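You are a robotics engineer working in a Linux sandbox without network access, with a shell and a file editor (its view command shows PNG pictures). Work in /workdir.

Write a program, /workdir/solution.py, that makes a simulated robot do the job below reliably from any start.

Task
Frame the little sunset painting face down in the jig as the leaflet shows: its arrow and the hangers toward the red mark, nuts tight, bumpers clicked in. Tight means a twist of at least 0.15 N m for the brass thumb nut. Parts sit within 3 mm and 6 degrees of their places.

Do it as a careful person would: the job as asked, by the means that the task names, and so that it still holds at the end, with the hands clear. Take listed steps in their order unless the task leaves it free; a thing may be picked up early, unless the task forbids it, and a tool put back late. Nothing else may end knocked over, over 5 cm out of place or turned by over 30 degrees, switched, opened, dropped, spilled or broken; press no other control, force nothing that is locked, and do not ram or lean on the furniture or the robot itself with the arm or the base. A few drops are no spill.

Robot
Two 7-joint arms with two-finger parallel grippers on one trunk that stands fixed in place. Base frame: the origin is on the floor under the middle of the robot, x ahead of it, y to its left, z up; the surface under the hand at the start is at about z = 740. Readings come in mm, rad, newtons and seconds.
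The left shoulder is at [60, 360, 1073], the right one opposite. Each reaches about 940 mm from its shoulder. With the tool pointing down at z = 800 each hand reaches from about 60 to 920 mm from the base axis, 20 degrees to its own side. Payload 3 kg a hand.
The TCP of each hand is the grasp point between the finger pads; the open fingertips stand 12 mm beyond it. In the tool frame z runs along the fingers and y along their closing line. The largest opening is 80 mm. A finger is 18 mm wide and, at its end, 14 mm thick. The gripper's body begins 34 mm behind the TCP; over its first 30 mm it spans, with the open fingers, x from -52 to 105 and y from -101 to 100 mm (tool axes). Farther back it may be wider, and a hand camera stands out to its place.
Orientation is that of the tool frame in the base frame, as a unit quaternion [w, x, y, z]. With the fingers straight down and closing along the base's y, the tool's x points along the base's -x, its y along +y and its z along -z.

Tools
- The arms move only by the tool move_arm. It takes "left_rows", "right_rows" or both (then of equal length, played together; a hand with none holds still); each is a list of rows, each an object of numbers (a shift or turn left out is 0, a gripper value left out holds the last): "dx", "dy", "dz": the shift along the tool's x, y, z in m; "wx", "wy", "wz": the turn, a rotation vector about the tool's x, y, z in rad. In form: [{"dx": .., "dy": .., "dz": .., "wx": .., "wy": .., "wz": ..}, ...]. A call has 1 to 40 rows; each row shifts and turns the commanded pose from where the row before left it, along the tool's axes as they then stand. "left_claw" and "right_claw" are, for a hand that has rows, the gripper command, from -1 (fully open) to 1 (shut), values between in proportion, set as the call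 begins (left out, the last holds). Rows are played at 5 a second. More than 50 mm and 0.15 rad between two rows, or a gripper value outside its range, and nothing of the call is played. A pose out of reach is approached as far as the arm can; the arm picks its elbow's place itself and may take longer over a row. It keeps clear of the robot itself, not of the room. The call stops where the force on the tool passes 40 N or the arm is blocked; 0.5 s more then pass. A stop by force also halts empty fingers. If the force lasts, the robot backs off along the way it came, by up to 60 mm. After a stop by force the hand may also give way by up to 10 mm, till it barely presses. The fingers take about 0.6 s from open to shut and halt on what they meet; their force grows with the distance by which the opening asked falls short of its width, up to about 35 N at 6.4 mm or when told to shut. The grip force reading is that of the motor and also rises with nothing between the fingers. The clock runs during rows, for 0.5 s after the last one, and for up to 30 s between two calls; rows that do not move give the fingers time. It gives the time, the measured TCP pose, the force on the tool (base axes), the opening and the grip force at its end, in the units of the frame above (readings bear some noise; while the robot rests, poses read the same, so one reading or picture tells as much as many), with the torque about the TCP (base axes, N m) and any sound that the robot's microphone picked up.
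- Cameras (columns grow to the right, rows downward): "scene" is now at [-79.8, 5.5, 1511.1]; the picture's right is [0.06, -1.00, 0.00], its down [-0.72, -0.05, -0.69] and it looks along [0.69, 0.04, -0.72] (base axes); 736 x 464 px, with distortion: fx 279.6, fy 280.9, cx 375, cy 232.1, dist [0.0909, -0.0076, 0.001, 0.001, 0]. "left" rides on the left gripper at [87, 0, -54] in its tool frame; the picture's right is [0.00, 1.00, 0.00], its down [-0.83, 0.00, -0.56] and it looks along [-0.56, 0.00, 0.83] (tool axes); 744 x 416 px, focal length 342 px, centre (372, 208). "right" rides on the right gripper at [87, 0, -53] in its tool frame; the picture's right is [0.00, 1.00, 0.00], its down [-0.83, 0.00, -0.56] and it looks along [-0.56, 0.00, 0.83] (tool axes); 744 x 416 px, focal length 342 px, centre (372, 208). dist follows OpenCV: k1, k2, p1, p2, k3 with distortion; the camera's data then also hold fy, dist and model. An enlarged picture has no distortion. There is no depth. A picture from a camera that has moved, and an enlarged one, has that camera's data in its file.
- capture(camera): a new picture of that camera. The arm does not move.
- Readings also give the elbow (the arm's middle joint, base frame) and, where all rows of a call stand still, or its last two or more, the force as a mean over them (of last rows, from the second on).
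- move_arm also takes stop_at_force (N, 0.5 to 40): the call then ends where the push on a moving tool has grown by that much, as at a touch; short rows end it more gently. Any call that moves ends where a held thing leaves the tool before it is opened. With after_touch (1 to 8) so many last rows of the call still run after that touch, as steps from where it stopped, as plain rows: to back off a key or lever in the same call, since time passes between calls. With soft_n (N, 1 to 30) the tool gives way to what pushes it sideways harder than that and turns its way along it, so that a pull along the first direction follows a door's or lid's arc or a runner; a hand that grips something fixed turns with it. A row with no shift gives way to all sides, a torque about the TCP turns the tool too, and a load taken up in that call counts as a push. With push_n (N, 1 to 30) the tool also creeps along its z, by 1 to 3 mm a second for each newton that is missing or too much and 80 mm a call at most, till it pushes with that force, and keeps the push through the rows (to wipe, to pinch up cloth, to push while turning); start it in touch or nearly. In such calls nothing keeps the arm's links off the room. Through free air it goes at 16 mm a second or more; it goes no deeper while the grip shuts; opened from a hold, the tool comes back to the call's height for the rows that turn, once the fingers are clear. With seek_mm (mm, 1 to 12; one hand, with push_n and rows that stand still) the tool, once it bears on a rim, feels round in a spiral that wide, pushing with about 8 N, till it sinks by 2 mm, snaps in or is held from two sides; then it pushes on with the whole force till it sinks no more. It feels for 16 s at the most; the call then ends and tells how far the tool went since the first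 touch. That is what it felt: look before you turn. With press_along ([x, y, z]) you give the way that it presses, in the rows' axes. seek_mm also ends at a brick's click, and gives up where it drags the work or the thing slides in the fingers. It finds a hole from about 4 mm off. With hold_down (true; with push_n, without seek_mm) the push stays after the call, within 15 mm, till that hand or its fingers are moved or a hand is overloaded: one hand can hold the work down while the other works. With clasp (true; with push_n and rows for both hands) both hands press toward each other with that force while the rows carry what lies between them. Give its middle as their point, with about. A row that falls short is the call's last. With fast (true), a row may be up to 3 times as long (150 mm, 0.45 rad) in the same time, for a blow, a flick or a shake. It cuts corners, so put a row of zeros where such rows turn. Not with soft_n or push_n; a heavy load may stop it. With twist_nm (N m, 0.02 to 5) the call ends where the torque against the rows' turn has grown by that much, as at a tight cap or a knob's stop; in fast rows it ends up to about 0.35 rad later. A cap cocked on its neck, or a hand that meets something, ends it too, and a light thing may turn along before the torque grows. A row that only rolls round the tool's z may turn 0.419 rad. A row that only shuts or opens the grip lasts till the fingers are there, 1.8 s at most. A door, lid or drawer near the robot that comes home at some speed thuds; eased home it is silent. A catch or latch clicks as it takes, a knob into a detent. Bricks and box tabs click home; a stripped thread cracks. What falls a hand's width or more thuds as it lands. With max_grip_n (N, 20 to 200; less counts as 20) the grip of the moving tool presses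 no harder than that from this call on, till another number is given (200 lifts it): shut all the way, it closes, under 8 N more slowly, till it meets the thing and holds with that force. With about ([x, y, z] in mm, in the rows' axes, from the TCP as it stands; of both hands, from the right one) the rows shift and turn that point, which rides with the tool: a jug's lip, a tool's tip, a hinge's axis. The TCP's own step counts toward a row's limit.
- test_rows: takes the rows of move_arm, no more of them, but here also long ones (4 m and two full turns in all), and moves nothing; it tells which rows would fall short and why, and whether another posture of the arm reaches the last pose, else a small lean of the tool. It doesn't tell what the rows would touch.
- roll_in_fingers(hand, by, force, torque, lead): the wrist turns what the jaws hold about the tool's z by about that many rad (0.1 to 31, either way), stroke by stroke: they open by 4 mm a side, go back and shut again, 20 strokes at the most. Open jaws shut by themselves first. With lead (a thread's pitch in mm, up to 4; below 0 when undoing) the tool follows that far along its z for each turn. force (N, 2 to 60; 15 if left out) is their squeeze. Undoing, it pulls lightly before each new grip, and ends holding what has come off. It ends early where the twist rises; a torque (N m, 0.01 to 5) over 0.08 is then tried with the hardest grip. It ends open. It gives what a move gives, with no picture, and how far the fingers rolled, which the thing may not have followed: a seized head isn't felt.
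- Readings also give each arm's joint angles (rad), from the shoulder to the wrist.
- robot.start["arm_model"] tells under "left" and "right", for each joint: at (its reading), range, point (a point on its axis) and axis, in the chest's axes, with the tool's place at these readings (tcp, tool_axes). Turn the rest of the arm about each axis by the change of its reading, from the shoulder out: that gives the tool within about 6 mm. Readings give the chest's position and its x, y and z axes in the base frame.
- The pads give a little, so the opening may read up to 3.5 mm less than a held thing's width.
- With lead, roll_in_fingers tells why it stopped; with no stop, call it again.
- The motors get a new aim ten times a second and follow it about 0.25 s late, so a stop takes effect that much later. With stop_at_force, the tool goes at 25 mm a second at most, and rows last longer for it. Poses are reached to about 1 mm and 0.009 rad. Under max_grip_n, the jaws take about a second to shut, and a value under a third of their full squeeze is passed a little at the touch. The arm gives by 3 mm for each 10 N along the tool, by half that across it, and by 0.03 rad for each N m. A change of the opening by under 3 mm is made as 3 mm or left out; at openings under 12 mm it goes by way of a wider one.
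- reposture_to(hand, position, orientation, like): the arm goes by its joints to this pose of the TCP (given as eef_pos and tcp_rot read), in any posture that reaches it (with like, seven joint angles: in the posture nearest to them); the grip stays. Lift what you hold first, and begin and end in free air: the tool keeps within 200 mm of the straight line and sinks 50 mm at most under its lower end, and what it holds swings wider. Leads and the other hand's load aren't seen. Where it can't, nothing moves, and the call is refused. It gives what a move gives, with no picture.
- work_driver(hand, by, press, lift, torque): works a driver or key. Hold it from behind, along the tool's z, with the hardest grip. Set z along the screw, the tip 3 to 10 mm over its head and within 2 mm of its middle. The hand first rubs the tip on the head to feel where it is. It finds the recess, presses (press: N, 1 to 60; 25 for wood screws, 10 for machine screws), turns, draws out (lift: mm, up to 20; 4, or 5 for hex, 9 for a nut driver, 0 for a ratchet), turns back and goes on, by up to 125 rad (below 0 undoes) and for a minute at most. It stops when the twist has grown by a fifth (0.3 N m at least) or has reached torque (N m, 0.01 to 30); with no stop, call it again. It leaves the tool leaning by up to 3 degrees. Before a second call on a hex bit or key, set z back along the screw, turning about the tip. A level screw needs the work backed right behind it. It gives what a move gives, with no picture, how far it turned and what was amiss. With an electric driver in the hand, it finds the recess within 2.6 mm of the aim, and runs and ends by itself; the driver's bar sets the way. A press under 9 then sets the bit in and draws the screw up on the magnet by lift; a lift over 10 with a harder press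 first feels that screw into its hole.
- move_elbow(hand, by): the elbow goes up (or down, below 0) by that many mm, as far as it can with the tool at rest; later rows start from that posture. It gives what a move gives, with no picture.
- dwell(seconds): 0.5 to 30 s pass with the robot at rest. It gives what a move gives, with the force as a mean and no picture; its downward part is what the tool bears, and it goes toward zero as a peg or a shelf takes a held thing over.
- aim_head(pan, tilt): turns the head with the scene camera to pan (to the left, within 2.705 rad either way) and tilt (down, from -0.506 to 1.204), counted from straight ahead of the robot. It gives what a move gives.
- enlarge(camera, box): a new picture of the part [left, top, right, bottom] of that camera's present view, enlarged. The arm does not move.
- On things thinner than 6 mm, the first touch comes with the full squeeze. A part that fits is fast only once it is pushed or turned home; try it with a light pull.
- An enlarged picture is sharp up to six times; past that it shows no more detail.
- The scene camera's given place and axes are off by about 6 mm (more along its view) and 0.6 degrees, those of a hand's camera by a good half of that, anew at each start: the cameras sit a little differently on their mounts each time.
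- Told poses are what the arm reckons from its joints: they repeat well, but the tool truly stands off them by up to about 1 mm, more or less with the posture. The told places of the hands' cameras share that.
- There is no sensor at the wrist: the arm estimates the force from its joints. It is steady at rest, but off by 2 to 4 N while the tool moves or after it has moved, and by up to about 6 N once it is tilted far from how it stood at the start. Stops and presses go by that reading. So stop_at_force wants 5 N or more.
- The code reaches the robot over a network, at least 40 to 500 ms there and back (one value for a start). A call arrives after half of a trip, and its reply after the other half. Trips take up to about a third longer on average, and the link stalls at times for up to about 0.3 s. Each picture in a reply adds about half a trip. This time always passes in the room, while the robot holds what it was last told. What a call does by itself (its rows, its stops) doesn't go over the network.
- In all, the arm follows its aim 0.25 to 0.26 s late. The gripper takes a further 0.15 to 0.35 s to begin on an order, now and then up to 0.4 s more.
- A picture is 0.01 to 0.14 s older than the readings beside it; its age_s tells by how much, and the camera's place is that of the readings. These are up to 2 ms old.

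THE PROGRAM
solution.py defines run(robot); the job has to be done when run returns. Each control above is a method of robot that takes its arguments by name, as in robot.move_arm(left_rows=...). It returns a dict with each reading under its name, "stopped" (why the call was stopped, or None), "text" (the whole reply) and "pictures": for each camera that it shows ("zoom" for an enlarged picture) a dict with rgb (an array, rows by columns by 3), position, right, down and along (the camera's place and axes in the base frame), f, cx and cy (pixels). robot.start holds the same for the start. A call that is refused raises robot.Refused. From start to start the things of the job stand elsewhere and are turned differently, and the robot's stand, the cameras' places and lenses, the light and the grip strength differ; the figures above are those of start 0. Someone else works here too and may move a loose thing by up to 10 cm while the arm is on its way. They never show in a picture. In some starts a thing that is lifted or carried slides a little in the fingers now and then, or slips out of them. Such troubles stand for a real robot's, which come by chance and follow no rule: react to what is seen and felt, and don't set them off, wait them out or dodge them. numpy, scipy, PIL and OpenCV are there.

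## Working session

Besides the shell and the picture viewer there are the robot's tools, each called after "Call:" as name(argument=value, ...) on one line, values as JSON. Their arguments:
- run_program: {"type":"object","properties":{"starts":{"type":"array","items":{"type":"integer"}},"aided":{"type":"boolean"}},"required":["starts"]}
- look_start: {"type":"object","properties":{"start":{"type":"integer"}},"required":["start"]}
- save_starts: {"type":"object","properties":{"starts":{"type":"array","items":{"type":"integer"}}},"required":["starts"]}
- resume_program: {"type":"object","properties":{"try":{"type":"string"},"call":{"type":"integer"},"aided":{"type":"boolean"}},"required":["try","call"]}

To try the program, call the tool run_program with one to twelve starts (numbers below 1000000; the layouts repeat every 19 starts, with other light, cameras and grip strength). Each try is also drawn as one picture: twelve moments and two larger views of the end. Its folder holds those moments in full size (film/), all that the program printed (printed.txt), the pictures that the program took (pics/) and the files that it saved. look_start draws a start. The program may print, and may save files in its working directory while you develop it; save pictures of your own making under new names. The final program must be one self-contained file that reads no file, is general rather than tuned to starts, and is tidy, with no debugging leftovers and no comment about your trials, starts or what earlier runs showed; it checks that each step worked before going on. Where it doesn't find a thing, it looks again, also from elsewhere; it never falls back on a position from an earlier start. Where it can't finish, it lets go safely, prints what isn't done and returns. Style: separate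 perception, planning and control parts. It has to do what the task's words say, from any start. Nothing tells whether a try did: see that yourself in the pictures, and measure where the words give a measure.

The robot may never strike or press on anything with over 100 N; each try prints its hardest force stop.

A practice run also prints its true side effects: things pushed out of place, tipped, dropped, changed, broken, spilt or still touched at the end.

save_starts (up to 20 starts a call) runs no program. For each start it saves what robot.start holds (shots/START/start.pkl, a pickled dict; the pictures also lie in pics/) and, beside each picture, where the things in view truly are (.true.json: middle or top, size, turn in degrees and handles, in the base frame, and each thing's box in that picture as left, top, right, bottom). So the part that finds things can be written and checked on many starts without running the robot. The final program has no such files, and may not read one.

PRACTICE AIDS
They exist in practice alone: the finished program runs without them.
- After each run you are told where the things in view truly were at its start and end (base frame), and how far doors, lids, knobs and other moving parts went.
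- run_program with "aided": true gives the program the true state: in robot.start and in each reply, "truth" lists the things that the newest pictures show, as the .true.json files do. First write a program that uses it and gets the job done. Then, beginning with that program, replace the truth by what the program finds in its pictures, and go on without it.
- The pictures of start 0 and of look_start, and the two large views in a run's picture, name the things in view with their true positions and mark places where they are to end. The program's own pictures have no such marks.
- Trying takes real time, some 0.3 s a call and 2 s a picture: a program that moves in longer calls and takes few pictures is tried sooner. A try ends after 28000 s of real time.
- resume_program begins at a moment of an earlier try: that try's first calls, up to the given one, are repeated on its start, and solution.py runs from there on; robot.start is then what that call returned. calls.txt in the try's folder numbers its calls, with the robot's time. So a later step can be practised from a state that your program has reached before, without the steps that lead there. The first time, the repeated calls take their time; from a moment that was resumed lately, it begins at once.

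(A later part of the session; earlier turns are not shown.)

```bash
cd /workdir; cat dev/base0.py dev/measure.py dev/m_jig.py dev/m_bar.py dev/m_small.py dev/m_nut.py dev/m_fing.py
```

```text
import numpy as np, time, pickle
from scipy.spatial.transform import Rotation as Rot
def quat2R(q): return Rot.from_quat([q[1],q[2],q[3],q[0]]).as_matrix()
DOWN=np.array([[-1.,0,0],[0,1,0],[0,0,-1]])
def Rz(a): return Rot.from_euler('z',a,degrees=True).as_matrix()
def Ry(a): return Rot.from_euler('y',a,degrees=True).as_matrix()
def Rx(a): return Rot.from_euler('x',a,degrees=True).as_matrix()
class B:
    def __init__(s,robot):
        s.r=robot; s.st=robot.start
    def pose(s,h): return np.array(s.st[h+'_eef_pos']),quat2R(s.st[h+'_tcp_rot'])
    def rows(s,p0,R0,p1,R1,step=45,astep=0.14):
        rv=Rot.from_matrix(R0.T@R1).as_rotvec()
        n=int(max(1,np.ceil(np.linalg.norm(p1-p0)/step),np.ceil(np.linalg.norm(rv)/astep)))
        out=[];R=R0
        for i in range(n):
            d=R.T@(p1-p0)/n/1000
            out.append(dict(dx=d[0],dy=d[1],dz=d[2],wx=rv[0]/n,wy=rv[1]/n,wz=rv[2]/n))
            R=R@Rot.from_rotvec(rv/n).as_matrix()
        return [{k:float(v) for k,v in o.items()} for o in out]
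    def go(s,h,p,R,step=45,**kw):
        p0,R0=s.pose(h)
        t=time.time()
        r=s.r.move_arm(**{h+'_rows':s.rows(p0,R0,np.array(p,float),R,step)},**kw)
        s.st=r
        p1,R1=s.pose(h)
        print('go',h,np.round(p,1),'err',np.round(p1-p,1),np.round(np.degrees(Rot.from_matrix(R1@R.T).as_rotvec()),2),r['stopped'],'t',r['time_s'],'real',round(time.time()-t,2),'F',r[h+'_wrist_force'],'q',r[h+'_joint angles'])
        return r
    def look(s,h,target,dist,yaw=0,pitch=34):
        """camera looks at target from dist, pitch from vertical"""
        R=Rz(yaw)@Ry(-(pitch-34))@DOWN
        al=R@np.array([-0.5627,0,0.8267])
        cam=np.array(target)-al*dist
        return s.go(h,cam-R@np.array([87,0,-54.]),R)
    def zoom(s,h,k=2,c=(372,208)):
        t=time.time()
        w,hh=372/k,208/k
        r=s.r.enlarge(camera=h,box=[c[0]-w,c[1]-hh,c[0]+w,c[1]+hh])
        print('zoom real',round(time.time()-t,2),r['pictures']['zoom']['rgb'].shape)
        return r['pictures']['zoom']
    def zoom_at(s,h,P,k,name):
        p,R=s.pose(h)
        c=p+R@np.array([87,0,-54.]); v=np.array(P)-c
        al=R@np.array([-0.5627,0,0.8267]); ri=R@np.array([0,1.,0]); dn=R@np.array([-0.8267,0,-0.5627])
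        u=372+341.5*(v@ri)/(v@al); w=208+341.5*(v@dn)/(v@al)
        u=np.clip(u,372/k,744-372/k); w=np.clip(w,208/k,416-208/k)
        z=s.zoom(h,k,(float(u),float(w)))
        s.save(z,name); return z
    def save(s,z,name):
        import cv2
        cv2.imwrite(name+'.png',z['rgb'][:,:,::-1]); pickle.dump(dict(z,pose={k:v for k,v in s.st.items() if k not in('pictures','text')}),open(name+'.pkl','wb'))
import sys,glob,pickle
sys.path.insert(0,'/workdir/dev')
from mont import mont
for f in ('a_geometry','b_shapes','d_fit'): exec(open(f'/workdir/src/{f}.py').read())
def finger_screen(w):
    s=Shape(2)
    for k in (-1,1):
        s.solid(box_corners((-10,10),(k*(w/2-2.5),k*(w/2+15)),(-8,13)))
        s.solid(np.vstack([box_corners((-10,10),(k*(w/2+5),k*(w/2+16)),(-7,)),box_corners((-12,12),(k*(w/2+8),k*(w/2+28)),(-36,))]))
    return s.finish()
def load(pattern,mount,hand='left'):
    out=[]
    for f in sorted(glob.glob(pattern)):
        z=pickle.load(open(f,'rb')); v=View(z,mount); v.name=f; v.st=z['pose']
        q=z['pose'][hand+'_tcp_rot']; T=shift(*z['pose'][hand+'_eef_pos']); T[:3,:3]=Rotation.from_quat(q[1:]+q[:1]).as_matrix()
        v.tool=T; v.width=z['pose'][hand+'_grip_width']
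        v.screens=[Body(finger_screen(v.width),T)]
        out.append(v)
    return out
def joint(items,params,free,mount=None,reaches=(6,4,3,2,1.5,1,0.7,0.5,0.4,0.4,0.4),level=(),verbose=True,screens=(),psig=3.0):
    """items: list of (builder, Body, views); builder(params)->Shape"""
    p0=dict(params)
    for reach in reaches:
        n=6*len(items)+len(free)+6; H=np.zeros((n,n)); g=np.zeros(n); res=[]
        for k,(build,body,views) in enumerate(items):
            body.shape=build(params); alt=[]
            for name in free:
                s=build(dict(params,**{name:params[name]+0.01})); s.owner,s.share=body.shape.owner,body.shape.share; s.lay_samples(s.edges); alt.append(s)
            for v in views:
                t=Trace(v,body,[b for b in screens if b is not body])
                if len(t.chosen)<3: continue
                off,con=t.search(reach); w=t.trust(off,con,reach)
                J=np.zeros((len(off),n)); J[:,6*k:6*k+6]=t.body_slopes()
                if mount is not None: J[:,-6:]=t.camera_slopes()
                pull=t.pull()@body.pose[:3,:3]; eye=carry(inverse(body.pose),v.eye)
                for i,s in enumerate(alt):
                    d=(s.edge_points(eye)[0][t.chosen]-t.local)/0.01; d[np.abs(d).max(1)>20]=0
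                    J[:,6*len(items)+i]=np.sum(d*pull,1)
                H+=J.T@(J*w[:,None]); g+=J.T@(w*off); res.append(np.c_[off/t.scale,w,con])
            if k in level:
                up=body.pose[2,:3]; e=np.cross(Z,up)
                for a in (0,1): H[6*k+3+a,6*k+3+a]+=1e12; g[6*k+3+a]+=1e12*e[a]
        H+=np.eye(n)*1e-2
        for i,name in enumerate(free):
            j=6*len(items)+i; H[j,j]+=1/psig**2; g[j]+=(p0[name]-params[name])/psig**2
        d=np.linalg.solve(H,g)
        for k,(_,body,_) in enumerate(items): body.pose=body.pose@nudge(d[6*k:6*k+6])
        for i,name in enumerate(free): params[name]+=d[6*len(items)+i]
        if mount is not None: mount.correction=mount.correction@nudge(d[-6:])
    res=np.vstack(res); C=np.sqrt(np.diag(np.linalg.inv(H)))
    if verbose:
        print('rms mm',np.sqrt(np.average(res[:,0]**2,weights=res[:,1])).round(3),'found',(res[:,2]>0.05).mean().round(2),len(res))
        print({name:(round(float(params[name]),2),round(float(C[6*len(items)+i]),2)) for i,name in enumerate(free)})
        for _,body,_ in items: print('pose',body.pose[:3,3].round(2),Rotation.from_matrix(body.pose[:3,:3]).as_euler('ZYX',degrees=True).round(2))
        if mount is not None: s=step_of(mount.correction); print('mount',s[:3].round(2),np.degrees(s[3:]).round(3))
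    for build,body,_ in items: body.shape=build(params)
def draw(v,bodies,crop=None,k=1,gain=1.0):
    im=np.clip(255*(v.rgb[:,:,::-1]/255)**(1/gain),0,255).astype(np.uint8)
    im=cv2.resize(im,None,fx=k,fy=k,interpolation=cv2.INTER_CUBIC)
    for b in bodies:
        for p in Trace(v,b,[o for o in bodies if o is not b]).pixels:
            x,y=np.round((p+0.5)*k-0.5).astype(int); im[y:y+1,x:x+1]=(0,0,255) if False else (255,0,0); cv2.circle(im,(x,y),1,(255,60,0),-1) if k>1 else None
    if crop is not None:
        c=np.round(v.project(np.array(crop[0]))*k).astype(int); w,h=crop[1:]
        c=np.clip(c,(w,h),np.array(im.shape[1::-1])-(w,h)); im=im[c[1]-h:c[1]+h,c[0]-w:c[0]+w]
    return im
exec(open('/workdir/dev/measure.py').read())
def jig(p):
    s=Shape(4)
    s.prism(rectangle((-p['bx'],p['bx']),(-p['by'],p['by'])),(-p['bh'],0),rounding=p['br'],rims=(0,1))
    s.mark(rectangle((-p['fx'],p['fx']),(-p['fy'],p['fy'])),p['fz'])
    s.mark([(p['t0'],-p['tw']),(p['t1'],0),(p['t0'],p['tw'])],p['tz'],weight=3)
    if p['blocks']:
      for sx in (-1,1):
        for sy in (-1,1):
            prof=lambda a,b:[(a,0),(b,0),(b,p['h']),(a+p['cw'],p['h']),(a,p['h']-p['ch'])]
            s.prism([(sx*u,v) for u,v in prof(p['ax0'],p['ax1'])],sorted((-sy*p['ay0'],-sy*p['ay1'])),pose=from_axes(X,Z,-Y))
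            s.prism([(sy*u,v) for u,v in prof(p['cy0'],p['cy1'])],sorted((sx*p['cx0'],sx*p['cx1'])),pose=from_axes(Y,Z,X))
            s.mark(circle(p['sr'],sx*p['sx'],sy*p['sy'],16),p['h']+p['sz'])
    return s.finish()
P=dict(bx=117,by=142,bh=12,br=1,fx=90,fy=115,fz=0.,t0=96,t1=112,tw=13,tz=0.,blocks=0,h=14,cw=3,ch=3,ax0=91,ax1=107,ay0=70,ay1=132,cy0=116,cy1=132,cx0=50,cx1=91,sr=4,sx=99,sy=124,sz=0.5)
if __name__=='__main__':
    m=Mount(); vs=load('runs/008_start17/jig*.pkl',m)
    J=Body(jig(P),shift(579,205,752))
    joint([(jig,J,vs[0::6]+vs[1::6])],P,['fx','fy'],m,reaches=(10,8,6,5,4,3,2,1.5),level=(0,))
    joint([(jig,J,vs)],P,['fx','fy','bx','by','t0','t1','tw'],m,reaches=(3,3,2,1.5,1,.7,.5),level=(0,))
    P['blocks']=1
    joint([(jig,J,vs)],P,'h cw ch ax0 ax1 ay0 ay1 cy0 cy1 cx0 cx1 sx sy'.split(),m,reaches=(3,3,2,2,1.5,1,.7,.5),level=(0,))
    joint([(jig,J,vs)],P,[k for k in P if k not in('blocks','bh','fz')],m,reaches=(1,.7,.5,.4,.4),level=())
    pickle.dump((m.correction,J.pose,P),open('dev/cal17.pkl','wb'))
    mont([draw(vs[i],[J]) for i in (2,9,16,39)],'pics/m.png',2,1)
exec(open('/workdir/dev/measure.py').read())
def mk(kind):
  def bar(p):
    s=Shape(2.5); L=p['LL'] if kind!='short' else p['LS']; W=p['W']; r=math.sqrt(.5)
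    def end(sx):
        c=np.array([L,0]); a=np.array([-r,r]); n=np.array([-r,-r]); m=c+a*p['pc']
        pts=[c,m-a*p['pw'],m-a*p['pe']+n*p['pd'],m+a*p['pe']+n*p['pd'],m+a*p['pw'],c+(-W,W)]
        return [(sx*x,y) for x,y in pts]
    s.prism(end(1)+end(-1)[::-1],(p['lz'],p['H']),rims=(0.3,1))
    l=p['WL']; o=p['lo']
    s.prism([(L-o*2,o),(L-l,l),(l-L,l),(2*o-L,o)],(0,p['lz']),rounding=p['lr'],rims=(1,0.3))
    s.lathe([(p['sr'],p['H']),(p['sr'],p['sh']-2),(1.2,p['sh'])],0,p['sy'],12,rims=(1,0,0.5))
    if kind=='drill':
        for k in (-1,1): s.mark(circle(p['hr'],k*p['hx'],p['hy']),p['H'])
    return s.finish()
  return bar
P=dict(LL=115.5,LS=90,W=26,WL=32,H=20.3,lz=4.4,lo=0,lr=1,pc=20.8,pw=4.3,pe=7,pd=11.2,sr=2.5,sh=41,sy=13,hr=7.5,hx=63,hy=13)
m=Mount(); m.correction,JP,_=pickle.load(open('dev/cal17.pkl','rb'))
items=[]
for k,c,yaw in (('drill',(577,406),6),('hang',(571,539),2),('short',(601,474),-3)):
    vs=load(f'runs/008_start17/{k}*.pkl',m)
    items.append((mk(k),Body(mk(k)(P),shift(*c,741)@turn(Z,yaw)@shift(0,-16,0)),vs))
B=[i[1] for i in items]
joint(items,P,['H','W'],None,reaches=(4,3,3,2,2),level=(0,1,2),screens=B)
joint(items,P,[k for k in P if k!='lr'],None,reaches=(2,2,1.5,1,1,.7,.5),screens=B)
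it2=[(b,Body(o.shape,o.pose.copy()),vs[i:i+4]) for b,o,vs in items for i in range(0,20,4)]
import io,contextlib
b=io.StringIO()
with contextlib.redirect_stdout(b): joint(it2,P,[k for k in P if k!='LL'],None,reaches=(.7,.5,.4,.3,.3))
print('\n'.join(b.getvalue().split('\n')[:7]))
mont([draw(it2[i][2][j],[it2[i][1]],gain=1.6) for i,j in ((1,1),(2,2))],'pics/m.png',2,1)
ims=[cv2.imread(f'runs/008_start17/{f}.png')[:,150:594] for f in ('clip_108','clip_109','clip_110','clip_111','clipU_116','peg_121')]
mont(ims,'pics/m2.png',3,1,True)
exec(open('/workdir/dev/measure.py').read())
def clip(p):
    s=Shape(1); w=p['w']
    s.prism(rectangle((-p['a'],p['b']),(-w,w)),(0,p['t']),rounding=p['r'])
    s.prism([(-p['a'],0),(-p['a'],-p['h']),(-p['a']+p['c'],-p['h']),(-p['a']+p['d'],-p['e']),(-p['a']+p['d'],0)],(-w,w),pose=from_axes(X,Z,-Y),rounding=0.3)
    s.mark(circle(p['hr'],sides=16),p['t']); s.mark(circle(p['hr'],sides=16),0,-Z)
    return s.finish()
def peg(p):
    s=Shape(1); l,e,w=p['l'],p['e'],p['w']
    s.prism([(0,-w),(l,-e),(l,e),(0,w),(-l,e),(-l,-e)],(-p['h'],p['h']),rounding=p['r'],pieces=((0,1,2,3),(3,4,5,0)))
    return s.finish()
m=Mount(); m.correction,JP,_=pickle.load(open('dev/cal17.pkl','rb'))
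P=dict(a=17,b=25,w=7,t=6,r=0.4,h=5,c=1.5,d=3,e=2,hr=3.2)
vs=load('runs/008_start17/clip_*.pkl',m)[:4]; vu=load('runs/008_start17/clipU*.pkl',m)[3:4]
best=None
C=Body(clip(P),shift(629,150,755.5)@turn(Z,159+90)@turn(Y,7)@shift(-4,0,0)); U=Body(clip(P),shift(438,96,747)@turn(Z,6-90)@turn(X,180)@shift(-4,0,0))
joint([(clip,C,vs),(clip,U,vu)],P,[],None,reaches=(4,3,3,2,2,1,1),level=(1,))
it=[(clip,Body(C.shape,C.pose.copy()),[v]) for v in vs]+[(clip,U,vu)]
joint(it,P,[k for k in P if k!='w'],None,reaches=(1,1,.7,.5,.3,.3,.3))
Q=dict(l=11,e=6,w=3.5,h=6.5,r=0.4); vp=load('runs/008_start17/peg*.pkl',m)[3:4]
G=Body(peg(Q),shift(416,231,747.3)@turn(Z,-20))
joint([(peg,G,vp)],Q,[],None,reaches=(3,2,2,1,1),level=(0,))
joint([(peg,G,vp)],Q,['e','w','h'],None,reaches=(1,.7,.5,.3,.3),level=(0,))
mont([draw(i[2][0],[i[1]])[:,150:594] for i in (it[1],it[4],(0,G,vp))],'pics/m.png',3,1)
exec(open('/workdir/dev/m_jig.py').read().split("if __name__")[0])
_,_,PJ=pickle.load(open('dev/cal17.pkl','rb'))
m=Mount(); vs=load('runs/009_start4/jig*.pkl',m,'right')
J=Body(jig(dict(PJ,blocks=0)),shift(478,-50,752))
# seed from the felt's colour
v=vs[0]; r,g,b=v.image.transpose(2,0,1); mask=((g>r*0.97)&(g>b*1.05)&(g<190)&(g>70)).astype(np.uint8)
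n,lab,st,c=cv2.connectedComponentsWithStats(cv2.morphologyEx(mask,cv2.MORPH_OPEN,np.ones((7,7)))); k=lab[208,372]
pts=v.onto(np.argwhere(lab==k)[:,::-1],752)[:,:2].astype(np.float32); print(cv2.minAreaRect(pts))
(cx,cy),_,a=cv2.minAreaRect(pts); a=(a+45)%90-45
J.pose=shift(cx,cy,752)@turn(Z,a)
joint([(jig,J,vs)],dict(PJ,blocks=0),[],m,reaches=(10,8,6,5,4,3,2,1.5),level=(0,),verbose=False)
joint([(jig,J,vs)],PJ,[],m,reaches=(2,1.5,1,.7,.5),level=(0,))
pickle.dump((m.correction,J.pose),open('dev/cal4.pkl','wb'))
def nut(p):
    s=Shape(1)
    s.lathe([(p['R']-p['c'],p['z0']),(p['R'],p['z0']+p['c']),(p['R'],11-p['c']),(p['R']-p['c'],11)],rims=(1,.3,.3,1))
    s.lathe([(p['b']-.6,0),(p['b'],.6),(p['b'],p['z0'])],sides=24,rims=(1,.3,.5))
    s.mark(circle(p['h'],sides=16),11); s.mark(circle(p['h2'],sides=16),0,-Z)
    return s.finish()
P=dict(R=11,c=0.8,z0=3,b=5.5,h=2.9,h2=3.2)
g=lambda n:load(f'runs/009_start4/{n}_*.pkl',m,'right')
A=Body(nut(P),shift(351,-312,748.5)); E=Body(nut(P),shift(337,-487,751)@swing(Z,[0.1,-1,0])@shift(0,0,-5.5)); T=Body(nut(P),shift(347,-176,749.5)@swing(Z,[-.63,0,.77])@shift(0,0,-5.5))
it=[(nut,A,g('nut')),(nut,E,g('nutE')),(nut,T,g('nutT'))]
joint(it,P,[],None,reaches=(3,3,2,2,1,1,.7),verbose=False)
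joint(it,P,list(P),None,reaches=(.7,.5,.4,.3))
def paint(p):
    s=Shape(4); s.prism(rectangle((-p['a'],p['a']),(-p['b'],p['b'])),(-p['h'],0),rounding=p['r']); return s.finish()
def rest(p):
    s=Shape(3); s.prism(rectangle((-p['ra'],p['ra']),(-p['rb'],p['rb'])),(0,p['rh']),rounding=.5)
    for k in (-1,1): s.prism(rectangle((-p['qa'],p['qa']),(k*p['q0'],k*p['q1'])),(p['rh'],32),rounding=.5,rims=(.5,0))
    return s.finish()
Q=dict(a=63.5,b=89,h=16,r=1); Pn=Body(paint(Q),shift(579,-342,788.5)@turn(Z,1))
joint([(paint,Pn,g('paint'))],Q,list(Q),None,reaches=(3,2,1,1,.7,.5))
Rr=dict(ra=62,rb=48,rh=6,qa=58,q0=36,q1=43); Rs=Body(rest(Rr),shift(579,-342,740.5)@turn(Z,1))
joint([(rest,Rs,g('paint')+g('board'))],Rr,[k for k in Rr if k!='ra'],None,reaches=(4,3,3,2,1,1,.7,.5),screens=[Pn],level=(0,))
def board(p):
    s=Shape(4); s.prism(rectangle((-p['a'],p['a']),(-p['b'],p['b'])),(0,8),rounding=1,rims=(.3,1))
    s.prism(rectangle((p['x0'],p['x1']),(p['y0'],p['y1'])),(8,p['h']),rounding=.5); return s.finish()
vb=g('board'); 
for px in ((488,87),(143,102),(222,252),(480,246),(476,222),(270,224),(275,233),(474,232)): print(vb[1].onto(np.array(px),748).round(1),end=' ')
Bd=dict(a=72,b=122,x0=44,x1=60,y0=-72,y1=112,h=16); Bo=Body(board(Bd),shift(401,-355,740.5)@turn(Z,1))
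joint([(board,Bo,vb+g('paint'))],Bd,list(Bd),None,reaches=(10,8,6,4,3,3,2,1,1,.7,.5),screens=[Pn],level=(0,),psig=10)
mont([draw(it[1][2][1],[E]),draw(it[2][2][1],[T]),draw(vb[1],[Pn,Rs,Bo]),draw(g('paint')[1],[Pn,Rs,Bo])],'pics/m.png',2,1)
exec(open('/workdir/dev/measure.py').read())
m=Mount(); m.correction,JP,_=pickle.load(open('dev/cal17.pkl','rb'))
al=load('runs/008_start17/*.pkl',m)
rel=np.array([step_of(inverse(v.tool)@v.told) for v in al]); print(rel.mean(0).round(4),rel.std(0).round(4))
CAM=nudge(rel.mean(0))
vs=load('runs/008_start17/fing*.pkl',m)
def fingers(p,w):
    s=Shape(1.0)
    for k in (-1,1):
        a,t,b,r=p['a'],p['t'],p['b'],p['r']
        arc=[(a-r+r*math.cos(q),t-r+r*math.sin(q)) for q in np.radians([0,22.5,45,67.5,90])]
        out=[(a,b)]+arc+[(-x,z) for x,z in arc[::-1]]+[(-a,b)]
        pose=from_axes(X,Z,-Y)
        y=lambda *v: sorted(-k*(w/2+u) for u in v)
        s.loft([ring(out,u) for u in y(p['y0'],p['y1'],p['y2'])],pose=pose,smooth=True)
        e=k*(w/2)
        s.edge((a,e+k*p['y0'],b),(a,e+k*p['s0'],b),X,-Z,weight=0.3)
        A=[(sx*p['sa'],e+k*u,b) for sx in (-1,1) for u in (p['s0'],p['s1'])]
        Bq=[(sx*p['sb'],e+k*u,-26) for sx in (-1,1) for u in (p['u0'],p['u1'])]
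        lo=ring([Bq[i][:2] for i in (0,1,3,2)],-26); hi=ring([A[i][:2] for i in (0,1,3,2)],b)
        s.loft([lo,hi],rims=(0,1))
    return s.finish()
P=dict(a=9,t=12,b=-7,r=5,y0=-1,y1=8.5,y2=13.5,sa=9,sb=10.5,s0=7,s1=16,u0=19,u1=27)
# a rigid tool: all views share one body pose
I=Body(None,np.eye(4))
for v in vs: v.told=CAM.copy(); v.screens=[]
def run(free,reaches):
    for reach in reaches:
        H=np.eye(len(free))*0.3; g=np.zeros(len(free)); res=[]
        for v in vs:
            I.shape=fingers(P,round(v.width)); t=Trace(v,I)
            off,con=t.search(reach); w=t.trust(off,con,reach); J=[]
            for n in free:
                s=fingers(dict(P,**{n:P[n]+.01}),round(v.width)); s.owner,s.share=I.shape.owner,I.shape.share; s.lay_samples(s.edges)
                J.append(np.sum((s.edge_points(v.eye)[0][t.chosen]-t.local)/.01*t.pull(),1))
            J=np.array(J).T; H+=J.T@(J*w[:,None]); g+=J.T@(w*off); res.append(np.c_[off/t.scale,w])
        for n,d in zip(free,np.linalg.solve(H,g)): P[n]+=d
    res=np.vstack(res); print(np.sqrt(np.average(res[:,0]**2,weights=res[:,1])).round(3),{k:round(float(x),2) for k,x in P.items()})
run(list(P),(2,1.5,1,1,.7,.5,.3,.3)); print([v.width for v in vs[::3]])
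ims=[]
for i in (1,13):
    I.shape=fingers(P,round(vs[i].width)); ims.append(draw(vs[i],[I],gain=1.3))
mont(ims,'pics/m.png',2,1)
# hand outline as seen by the other camera
m2=Mount()
for name,ax in (('h_side',0),('h_front',1)):
    v=load(f'runs/006_start19/{name}.pkl',m2,'right')[0]; q=v.st['left_tcp_rot']; T=shift(*v.st['left_eef_pos']); T[:3,:3]=Rotation.from_quat(q[1:]+q[:1]).as_matrix()
    def loc(px,depth):
        o=carry(inverse(T),v.eye); d=v.rays(px)@T[:3,:3]; j=1-ax; return (o+d*(depth*np.sign(o[j])-o[j])/d[j]).round(1)
    if ax==0: print('tip',loc((368,128),34),'box',loc((275,235),21),loc((315,235),21),loc((275,298),21),loc((283,226),-21),'cam',[loc(p,14) for p in ((527,232),(562,271),(494,256),(528,293))],'body',loc((323,300),90),loc((417,300),90),loc((335,228),90),'wrist',loc((293,345),0),loc((446,345),0))
    else: print('box',loc((335,240),52),loc((402,317),52),'body',loc((187,240),15),loc((548,240),15),loc((370,206),15),loc((370,345),25),'conn',loc((203,390),20))
```

View /workdir/start0/pics/000_scene.png

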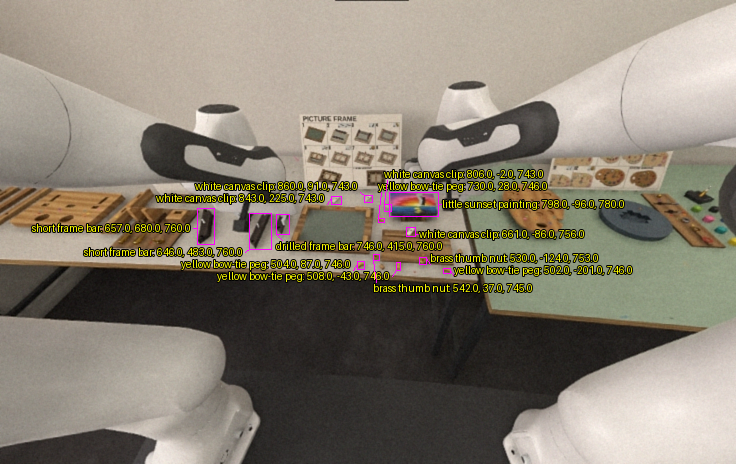

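```bash
cd /workdir; head -c 5000 survey.txt; echo; cat shots/0/pics/000_scene.true.json | head -c 2500; echo; ls runs/005_start0 runs/009_start4 | head -80; cat dev/mont.py
```

```text
== start 0 [447.7, 324.0, 996.7] [518.2, -137.1, 1025.7] [0.1, -0.2, 1072.9] [0.065, 0.806] [1.0, -0.0002, 0.0]
    brass thumb nut [530.0, -124.0, 753.0] [22.0, 22.0, 11.0] -139.0 0 [748.0, 759.0] 
    brass thumb nut [542.0, 37.0, 745.0] [22.0, 22.0, 11.0] -169.0 0 [740.0, 751.0] 
    brass thumb nut [858.0, -230.0, 745.0] [22.0, 22.0, 11.0] 33.0 0 [740.0, 751.0] 
    drilled frame bar [746.0, 415.0, 760.0] [231.0, 32.0, 41.0] 2.0 0 [740.0, 781.0] 
    hanger frame bar [761.0, 553.0, 760.0] [231.0, 32.0, 41.0] -4.0 0 [740.0, 781.0] 
    little sunset painting [798.0, -96.0, 780.0] [178.0, 127.0, 16.0] -86.0 0 [772.0, 788.0] 
    short frame bar [646.0, 483.0, 760.0] [180.0, 32.0, 41.0] 1.0 0 [740.0, 781.0] 
    short frame bar [657.0, 680.0, 760.0] [180.0, 32.0, 41.0] -160.0 0 [740.0, 781.0] 
    white canvas clip [661.0, -86.0, 756.0] [14.0, 42.0, 11.0] 61.0 0 [751.0, 762.0] 
    white canvas clip [806.0, -2.0, 743.0] [14.0, 42.0, 11.0] -48.0 7 [735.0, 751.0] 
    white canvas clip [843.0, 225.0, 743.0] [14.0, 42.0, 11.0] 60.0 7 [735.0, 751.0] 
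    white canvas clip [860.0, 91.0, 743.0] [14.0, 42.0, 11.0] 56.0 7 [735.0, 751.0] 
    yellow bow-tie peg [502.0, -201.0, 746.0] [22.0, 12.0, 13.0] 83.0 0 [740.0, 753.0] 
    yellow bow-tie peg [504.0, 87.0, 746.0] [22.0, 12.0, 13.0] -48.0 0 [740.0, 753.0] 
    yellow bow-tie peg [508.0, -43.0, 746.0] [22.0, 12.0, 13.0] -2.0 0 [740.0, 753.0] 
    yellow bow-tie peg [730.0, 28.0, 746.0] [22.0, 12.0, 13.0] -102.0 0 [740.0, 753.0] 
== start 1 [582.9, 147.9, 1066.3] [501.2, -282.9, 1046.9] [0.1, -0.1, 1073.1] [0.059, 0.857] [1.0, -0.0002, 0.0]
    brass thumb nut [436.0, 36.0, 745.0] [22.0, 22.0, 11.0] 126.0 0 [740.0, 751.0] 
    brass thumb nut [616.0, -95.0, 745.0] [22.0, 22.0, 11.0] -180.0 0 [740.0, 751.0] 
    brass thumb nut [638.0, -329.0, 745.0] [22.0, 22.0, 11.0] 45.0 0 [740.0, 751.0] 
    drilled frame bar [580.0, 306.0, 760.0] [231.0, 32.0, 41.0] 175.0 0 [740.0, 781.0] 
    hanger frame bar [621.0, 428.0, 760.0] [231.0, 32.0, 41.0] 1.0 0 [740.0, 781.0] 
    little sunset painting [700.0, -192.0, 780.0] [178.0, 127.0, 16.0] -77.0 0 [772.0, 788.0] 
    short frame bar [562.0, 366.0, 760.0] [180.0, 32.0, 41.0] 2.0 0 [740.0, 781.0] 
    short frame bar [612.0, 567.0, 760.0] [180.0, 32.0, 41.0] 145.0 0 [740.0, 781.0] 
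    white canvas clip [431.0, -49.0, 743.0] [14.0, 42.0, 11.0] 109.0 7 [735.0, 751.0] 
    white canvas clip [495.0, -51.0, 745.0] [14.0, 42.0, 11.0] 97.0 180 [740.0, 751.0] 
    white canvas clip [587.0, 131.0, 755.0] [14.0, 42.0, 11.0] 29.0 7 [747.0, 763.0] 
    white canvas clip [603.0, 33.0, 755.0] [14.0, 42.0, 11.0] 49.0 7 [747.0, 763.0] 
    yellow bow-tie peg [424.0, -105.0, 754.0] [22.0, 12.0, 13.0] 104.0 0 [748.0, 761.0] 
    yellow bow-tie peg [588.0, -319.0, 746.0] [22.0, 12.0, 13.0] 92.0 0 [740.0, 753.0] 
    yellow bow-tie peg [594.0, -59.0, 746.0] [22.0, 12.0, 13.0] -167.0 0 [740.0, 753.0] 
    yellow bow-tie peg [670.0, -89.0, 746.0] [22.0, 12.0, 13.0] -171.0 0 [740.0, 753.0] 
== start 2 [650.4, 204.9, 1006.9] [568.5, -360.6, 1081.8] [-0.1, -0.1, 1073.0] [0.045, 0.799] [1.0, -0.0002, 0.0]
    brass thumb nut [509.0, 158.0, 745.0] [22.0, 22.0, 11.0] -74.0 0 [740.0, 751.0] 
    brass thumb nut [663.0, -308.0, 753.0] [22.0, 22.0, 11.0] -166.0 0 [748.0, 759.0] 
    brass thumb nut [833.0, 72.0, 745.0] [22.0, 22.0, 11.0] 10.0 0 [740.0, 751.0] 
    drilled frame bar [703.0, 296.0, 760.0] [231.0, 32.0, 41.0] -8.0 0 [740.0, 781.0] 
    hanger frame bar [630.0, 457.0, 760.0] [231.0, 32.0, 41.0] 2.0 0 [740.0, 781.0] 
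    little sunset painting [791.0, -208.0, 780.0] [178.0, 127.0, 16.0] -91.0 0 [772.0, 788.0] 
    short frame bar [732.0, 371.0, 760.0] [180.0, 32.0, 41.0] -1.0 0 [740.0, 781.0] 
    short frame bar [732.0, 552.0, 760.0] [180.0, 32.0, 41.0] -23.0 0 [740.0, 781.0] 
    white canvas clip [499.0, 80.0, 743.0] [14.0, 42.0, 11.0] -108.0 7 [735.0, 751.0] 
    white canvas clip [512.0, 19.0, 743.0] [14.0, 42.0, 11.0] 159.0 7 [735.0, 751.0] 
    white canvas clip [571.0, -183.0, 751.0] [14.0, 42.0, 11.0] 171.0 7 [743.0, 759.0] 
    white canvas clip [830.0, -59.0, 743.0] [14.0, 42.0, 11.0] -72.0 7 [735.0, 751.0] 
    yellow bow-tie peg [535.0, -190.0, 754.0] [22.0, 12.0, 13.0] 39.0 0 [748.0, 761.0] 
    yellow bow-tie peg [615.0, -109.0, 754.0] [22.0, 12.0, 13.0] 93.0 0 [748.0, 761.0] 
    yellow bow-tie peg [673.0, -387.0, 746.0] [22.0, 12.0, 13.0] 33.0 0 [740.0, 753.0] 
    yellow bow-tie peg [836.0, 27.0, 746.0] [22.0, 12.0, 13.0] 113.0 0 [740.0, 753.0] 
== start 3 [543.8, 155.2, 1000.5] [543.0, -362.2, 1058.8] [0.1, -0.0, 1073.0] [0.117, 0.902] [1.0, -0.0002, 0.0]
    brass thumb nut [445.0, -65.0, 745.0] [22.0, 22.0, 11.0] 171.0 0 [740.0, 751.0] 
    brass thumb nut [467.0, -169.0, 753.0] [22.0, 22.0, 11.0] 102.0 0 [748.0, 759.0] 
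    brass thumb nut [581.0, -87.0, 745.0] [22.0, 22.0, 11.0] -118.0 0 [740.0, 751.0] 
    drilled frame bar [513.0, 314.0, 760.0] [231.0, 32.0, 41.0] -2.0 0 [740.0, 781.0] 
    hanger frame bar [526.0, 43
{"time_s": 0.0, "things": [{"name": "hanger frame bar", "centre": [761.0, 553.0, 760.0], "size": [231.0, 32.0, 41.0], "yaw": -4.0, "tilt": 0, "foot_top_z": [740.0, 781.0]}, {"name": "drilled frame bar", "centre": [746.0, 415.0, 760.0], "size": [231.0, 32.0, 41.0], "yaw": 2.0, "tilt": 0, "foot_top_z": [740.0, 781.0], "box": [276, 214, 289, 234]}, {"name": "short frame bar", "centre": [646.0, 483.0, 760.0], "size": [180.0, 32.0, 41.0], "yaw": 1.0, "tilt": 0, "foot_top_z": [740.0, 781.0], "box": [249, 213, 271, 249]}, {"name": "short frame bar", "centre": [657.0, 680.0, 760.0], "size": [180.0, 32.0, 41.0], "yaw": -160.0, "tilt": 0, "foot_top_z": [740.0, 781.0], "box": [197, 208, 214, 244]}, {"name": "yellow bow-tie peg", "centre": [730.0, 28.0, 746.0], "size": [22.0, 12.0, 13.0], "yaw": -102.0, "tilt": 0, "foot_top_z": [740.0, 753.0], "box": [378, 218, 384, 222]}, {"name": "white canvas clip", "centre": [843.0, 225.0, 743.0], "size": [14.0, 42.0, 11.0], "yaw": 60.0, "tilt": 7, "foot_top_z": [735.0, 751.0], "box": [331, 196, 341, 204]}, {"name": "yellow bow-tie peg", "centre": [508.0, -43.0, 746.0], "size": [22.0, 12.0, 13.0], "yaw": -2.0, "tilt": 0, "foot_top_z": [740.0, 753.0], "box": [396, 262, 400, 270]}, {"name": "white canvas clip", "centre": [661.0, -86.0, 756.0], "size": [14.0, 42.0, 11.0], "yaw": 61.0, "tilt": 0, "foot_top_z": [751.0, 762.0], "box": [406, 227, 415, 236]}, {"name": "yellow bow-tie peg", "centre": [504.0, 87.0, 746.0], "size": [22.0, 12.0, 13.0], "yaw": -48.0, "tilt": 0, "foot_top_z": [740.0, 753.0], "box": [357, 261, 364, 269]}, {"name": "white canvas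 clip", "centre": [806.0, -2.0, 743.0], "size": [14.0, 42.0, 11.0], "yaw": -48.0, "tilt": 7, "foot_top_z": [735.0, 751.0], "box": [384, 204, 391, 211]}, {"name": "yellow bow-tie peg", "centre": [502.0, -201.0, 746.0], "size": [22.0, 12.0, 13.0], "yaw": 83.0, "tilt": 0, "foot_top_z": [740.0, 753.0], "box": [443, 268, 450, 273]}, {"name": "white canvas clip", "centre": [860.0, 91.0, 743.0], "size": [14.0, 42.0, 11.0], "yaw": 56.0, "tilt": 7, "foot_top_z": [735.0, 751.0], "box": [364, 195, 372, 202]}, {"name": "little sunset painting", "centre": [798.0, -96.0, 780.0], "size": [178.0, 127.0, 16.0], "yaw": -86.0, "tilt": 0, "foot_top_z": [772.0, 788.0], "box": [389, 192, 438, 216]}, {"name": "brass thumb nut", "centre": [542.0, 37.0, 745.0], "size": [22.0, 22.0, 11.0], "yaw": -169.0, "tilt": 0, "foot_top_z": [740.0, 751.0], "box": [373, 254, 379, 260]}, {"name": "brass thumb nut", "centre": [53
runs/005_start0:
L_56.pkl
L_56.png
L_78.pkl
L_78.png
L_above.pkl
L_above.png
L_iso.pkl
L_iso.png
bumpA.pkl
bumpA.png
calls.txt
clipA.pkl
clipA.png
clipB.pkl
clipB.png
film
film.png
jig.pkl
jig.png
nutA.pkl
nutA.png
paint.pkl
paint.png
pegA.pkl
pegA.png
pics
printed.txt
solution.py

runs/009_start4:
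board_020.pkl
board_020.png
board_021.pkl
board_021.png
board_022.pkl
board_022.png
board_023.pkl
board_023.png
calls.txt
film
film.png
jig_000.pkl
jig_000.png
jig_001.pkl
jig_001.png
jig_002.pkl
jig_002.png
jig_003.pkl
jig_003.png
jig_004.pkl
jig_004.png
jig_005.pkl
jig_005.png
jig_006.pkl
jig_006.png
jig_007.pkl
jig_007.png
jig_008.pkl
jig_008.png
jig_009.pkl
jig_009.png
jig_010.pkl
jig_010.png
jig_011.pkl
jig_011.png
jig_012.pkl
jig_012.png
jig_013.pkl
jig_013.png
nutE_024.pkl
nutE_024.png
nutE_025.pkl
nutE_025.png
nutE_026.pkl
nutE_026.png
nutE_027.pkl
nutE_027.png
nutE_028.pkl
nutE_028.png
import sys,cv2,numpy as np
def mont(files,out,cols=2,scale=1.0,rot=False):
    ims=[cv2.imread(f) if isinstance(f,str) else f for f in files]
    if rot: ims=[i[::-1,::-1] for i in ims]
    ims=[cv2.resize(i,None,fx=scale,fy=scale,interpolation=cv2.INTER_AREA if scale<1 else cv2.INTER_CUBIC) for i in ims]
    h=max(i.shape[0] for i in ims);w=max(i.shape[1] for i in ims)
    rows=-(-len(ims)//cols)
    o=np.zeros((rows*h,cols*w,3),np.uint8)
    for k,i in enumerate(ims):
        o[k//cols*h:k//cols*h+i.shape[0],k%cols*w:k%cols*w+i.shape[1]]=i
    cv2.imwrite(out,o)
if __name__=='__main__':
    mont(sys.argv[4:],sys.argv[1],int(sys.argv[2]),abs(float(sys.argv[3])),float(sys.argv[3])<0)
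```

```bash
cd /workdir; python3 dev/mont.py pics/m.png 2 -1 runs/005_start0/L_56.png runs/005_start0/L_78.png runs/005_start0/bumpA.png runs/005_start0/paint.png runs/009_start4/board_021.png runs/009_start4/jig_001.png; python3 - <<'E'
import re
for l in open('/workdir/survey.txt'):
    if l.startswith('=='): print(); print(l.split()[2],end=': ')
    else:
        m=re.match(r'\s+(.*?) \[(.*?)\] \[.*?\] (\S+) (\S+)',l)
        n=m[1]; c=[int(float(x)) for x in m[2].split(',')]
        k={'brass thumb nut':'N','drilled frame bar':'D','hanger frame bar':'H','little sunset painting':'P','short frame bar':'S','white canvas clip':'c','yellow bow-tie peg':'p'}.get(n,n)
        t=int(m[4])
        print(f"{k}{c[0]},{c[1]}"+(f",z{c[2]}" if k in 'Ncp' and c[2]>746 else '')+(f"@{int(float(m[3]))}" if k in 'DHPS' else '')+(f"t{t}" if t not in(0,7) else ''),end=' ')
E
```

```text
0: N530,-124,z753 N542,37 N858,-230 D746,415@2 H761,553@-4 P798,-96@-86 S646,483@1 S657,680@-160 c661,-86,z756 c806,-2 c843,225 c860,91 p502,-201 p504,87 p508,-43 p730,28 
1: N436,36 N616,-95 N638,-329 D580,306@175 H621,428@1 P700,-192@-77 S562,366@2 S612,567@145 c431,-49 c495,-51t180 c587,131,z755 c603,33,z755 p424,-105,z754 p588,-319 p594,-59 p670,-89 
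2: N509,158 N663,-308,z753 N833,72 D703,296@-8 H630,457@2 P791,-208@-91 S732,371@-1 S732,552@-23 c499,80 c512,19 c571,-183,z751 c830,-59 p535,-190,z754 p615,-109,z754 p673,-387 p836,27 
3: N445,-65 N467,-169,z753 N581,-87 D513,314@-2 H526,439@-35 P656,-223@-83 S636,575@170 S692,202@85 c347,-193 c502,110,z755 c540,-367 c586,75,z755 p434,-252,z754 p468,-246,z754 p487,-308,z754 p692,-77 
4: N337,-487,z750t90 N347,-176,z749t39 N351,-312,z753 D556,151@-5 H509,302@6 P579,-342@-89 S396,405@167 S534,216@176 c342,3,z750t12 c409,-324,z751 c427,-524 c612,-496 p488,-294t90 p499,-519 p603,-221 p633,-175 
5: N398,-68 N615,-407 N721,36 D580,257@-3 H498,395@-178 P713,-174@-95 S555,472@-178 S605,320@7 c422,-7 c557,-334,z756t6 c592,101,z755 c642,-45,z755 p408,144 p439,-116 p499,-343,z754 p608,-194 
6: N464,-16 N523,-470 N540,-429,z753 D589,184@-172 H657,332@-3 P743,-317@-93 S627,261@6 S640,417@10 c446,-335 c447,-196 c514,-193,z748 c544,-381,z751 p448,-262 p475,-91 p556,-210,z754 p744,-171 
7: N466,-21,z750t90 N508,-321 N584,-25 D535,358@0 H513,469@157 P650,-172@-95 S616,614@24 S695,224@-93 c407,-11,z753t13 c571,118,z755 c573,168,z755 c665,-289 p373,178 p461,-307 p521,-16 p674,-18 
8: N346,-180 N375,9 N610,-276 D538,346@6 H518,500@-3 P626,-171@-88 S470,420@-179 S623,608@0 c363,-83,z747t5 c459,-52,z751 c560,-315 c737,-59 p371,-260,z751t37 p372,-292 p615,-27 p685,-46 
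9: N516,179 N558,-75,z753 N750,-52 D731,349@5 H751,472@0 P770,-147@-88 S696,415@-4 S699,631@-16 c695,-20 c703,249,z755 c834,219 c868,146 p498,-227 p545,-329 p583,-314 p622,-262,z754 
10: N489,-243 N533,56 N635,-370 D715,300@-8 H726,446@3 P803,-237@-91 S606,366@-1 S766,568@-15 c500,-88 c528,266 c541,-212,z748 c740,-79 p522,107 p550,-358 p586,-101,z754 p813,-363 
11: N447,67,z749t41 N491,196 N628,-445 D734,95@94 H650,341@9 P668,-300@-86 S530,455@-6 S578,251@6 c415,-98 c457,-18,z755 c487,-241,z751 c761,-163 p386,-140 p453,-462 p546,-456 p718,-160 
12: N449,77 N671,-302 N818,61 D597,293@-1 H612,460@-11 P792,-201@-80 S548,356@3 S565,556@171 c488,-332,z748t19 c561,-308,z751 c627,201,z755 c817,-37 p449,-202 p465,-106 p476,6 p583,-72,z751t30 
13: N454,-127 N635,-113,z749t51 N729,-303 D625,355@-3 H601,487@-1 P746,-162@-88 S596,414@-2 S810,559@-177 c452,74 c626,-268,z748 c635,174,z755 c704,201,z755 p468,26 p501,-218,z754 p633,-8 p792,118 
14: N513,-87 N514,17 N520,-328,z747t27 N861,5 D749,252@-9 H719,426@175 P780,-255@-90 S608,518@9 S775,342@-4 c596,-137,z751t18 c637,-406 c724,53,z755 c820,-116 p557,-410 p615,-340,z754 p789,-405 
15: N374,110 N437,-151,z753 N697,-10 D605,251@-170 H499,384@6 P710,-235@-105 S545,460@-3 S569,322@0 c392,-421 c394,44 c576,79,z755 c577,-132 p347,-90 p350,-6 p351,-416 p534,-155 
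16: N348,-109 N367,196 N466,-237,z750t55 D550,398@4 H636,697@2 P639,-142@-91 S491,596@28 S535,472@0 c363,81 c378,-241,z747t90 c442,-179,z751 c539,49,z747t90 p383,-54,z754 p458,37 p542,-34t90 p572,-28 
17: N393,-134 N446,-255 N580,-266 D577,406@6 H571,539@2 P670,-110@-83 S528,690@161 S601,474@-3 c438,96t180 c512,-267 c582,40t180 c629,150,z755 p416,231 p425,37 p485,-224,z754 p725,191 
18: N488,-1 N574,-168,z753 N678,-48,z749t40 D670,297@0 H617,443@3 P824,-158@-124 S627,555@-20 S652,367@-166 c442,-72 c446,-244 c592,-298,z751 c690,-167 p483,-175,z754 p520,-369 p573,-364 p780,-330 
```

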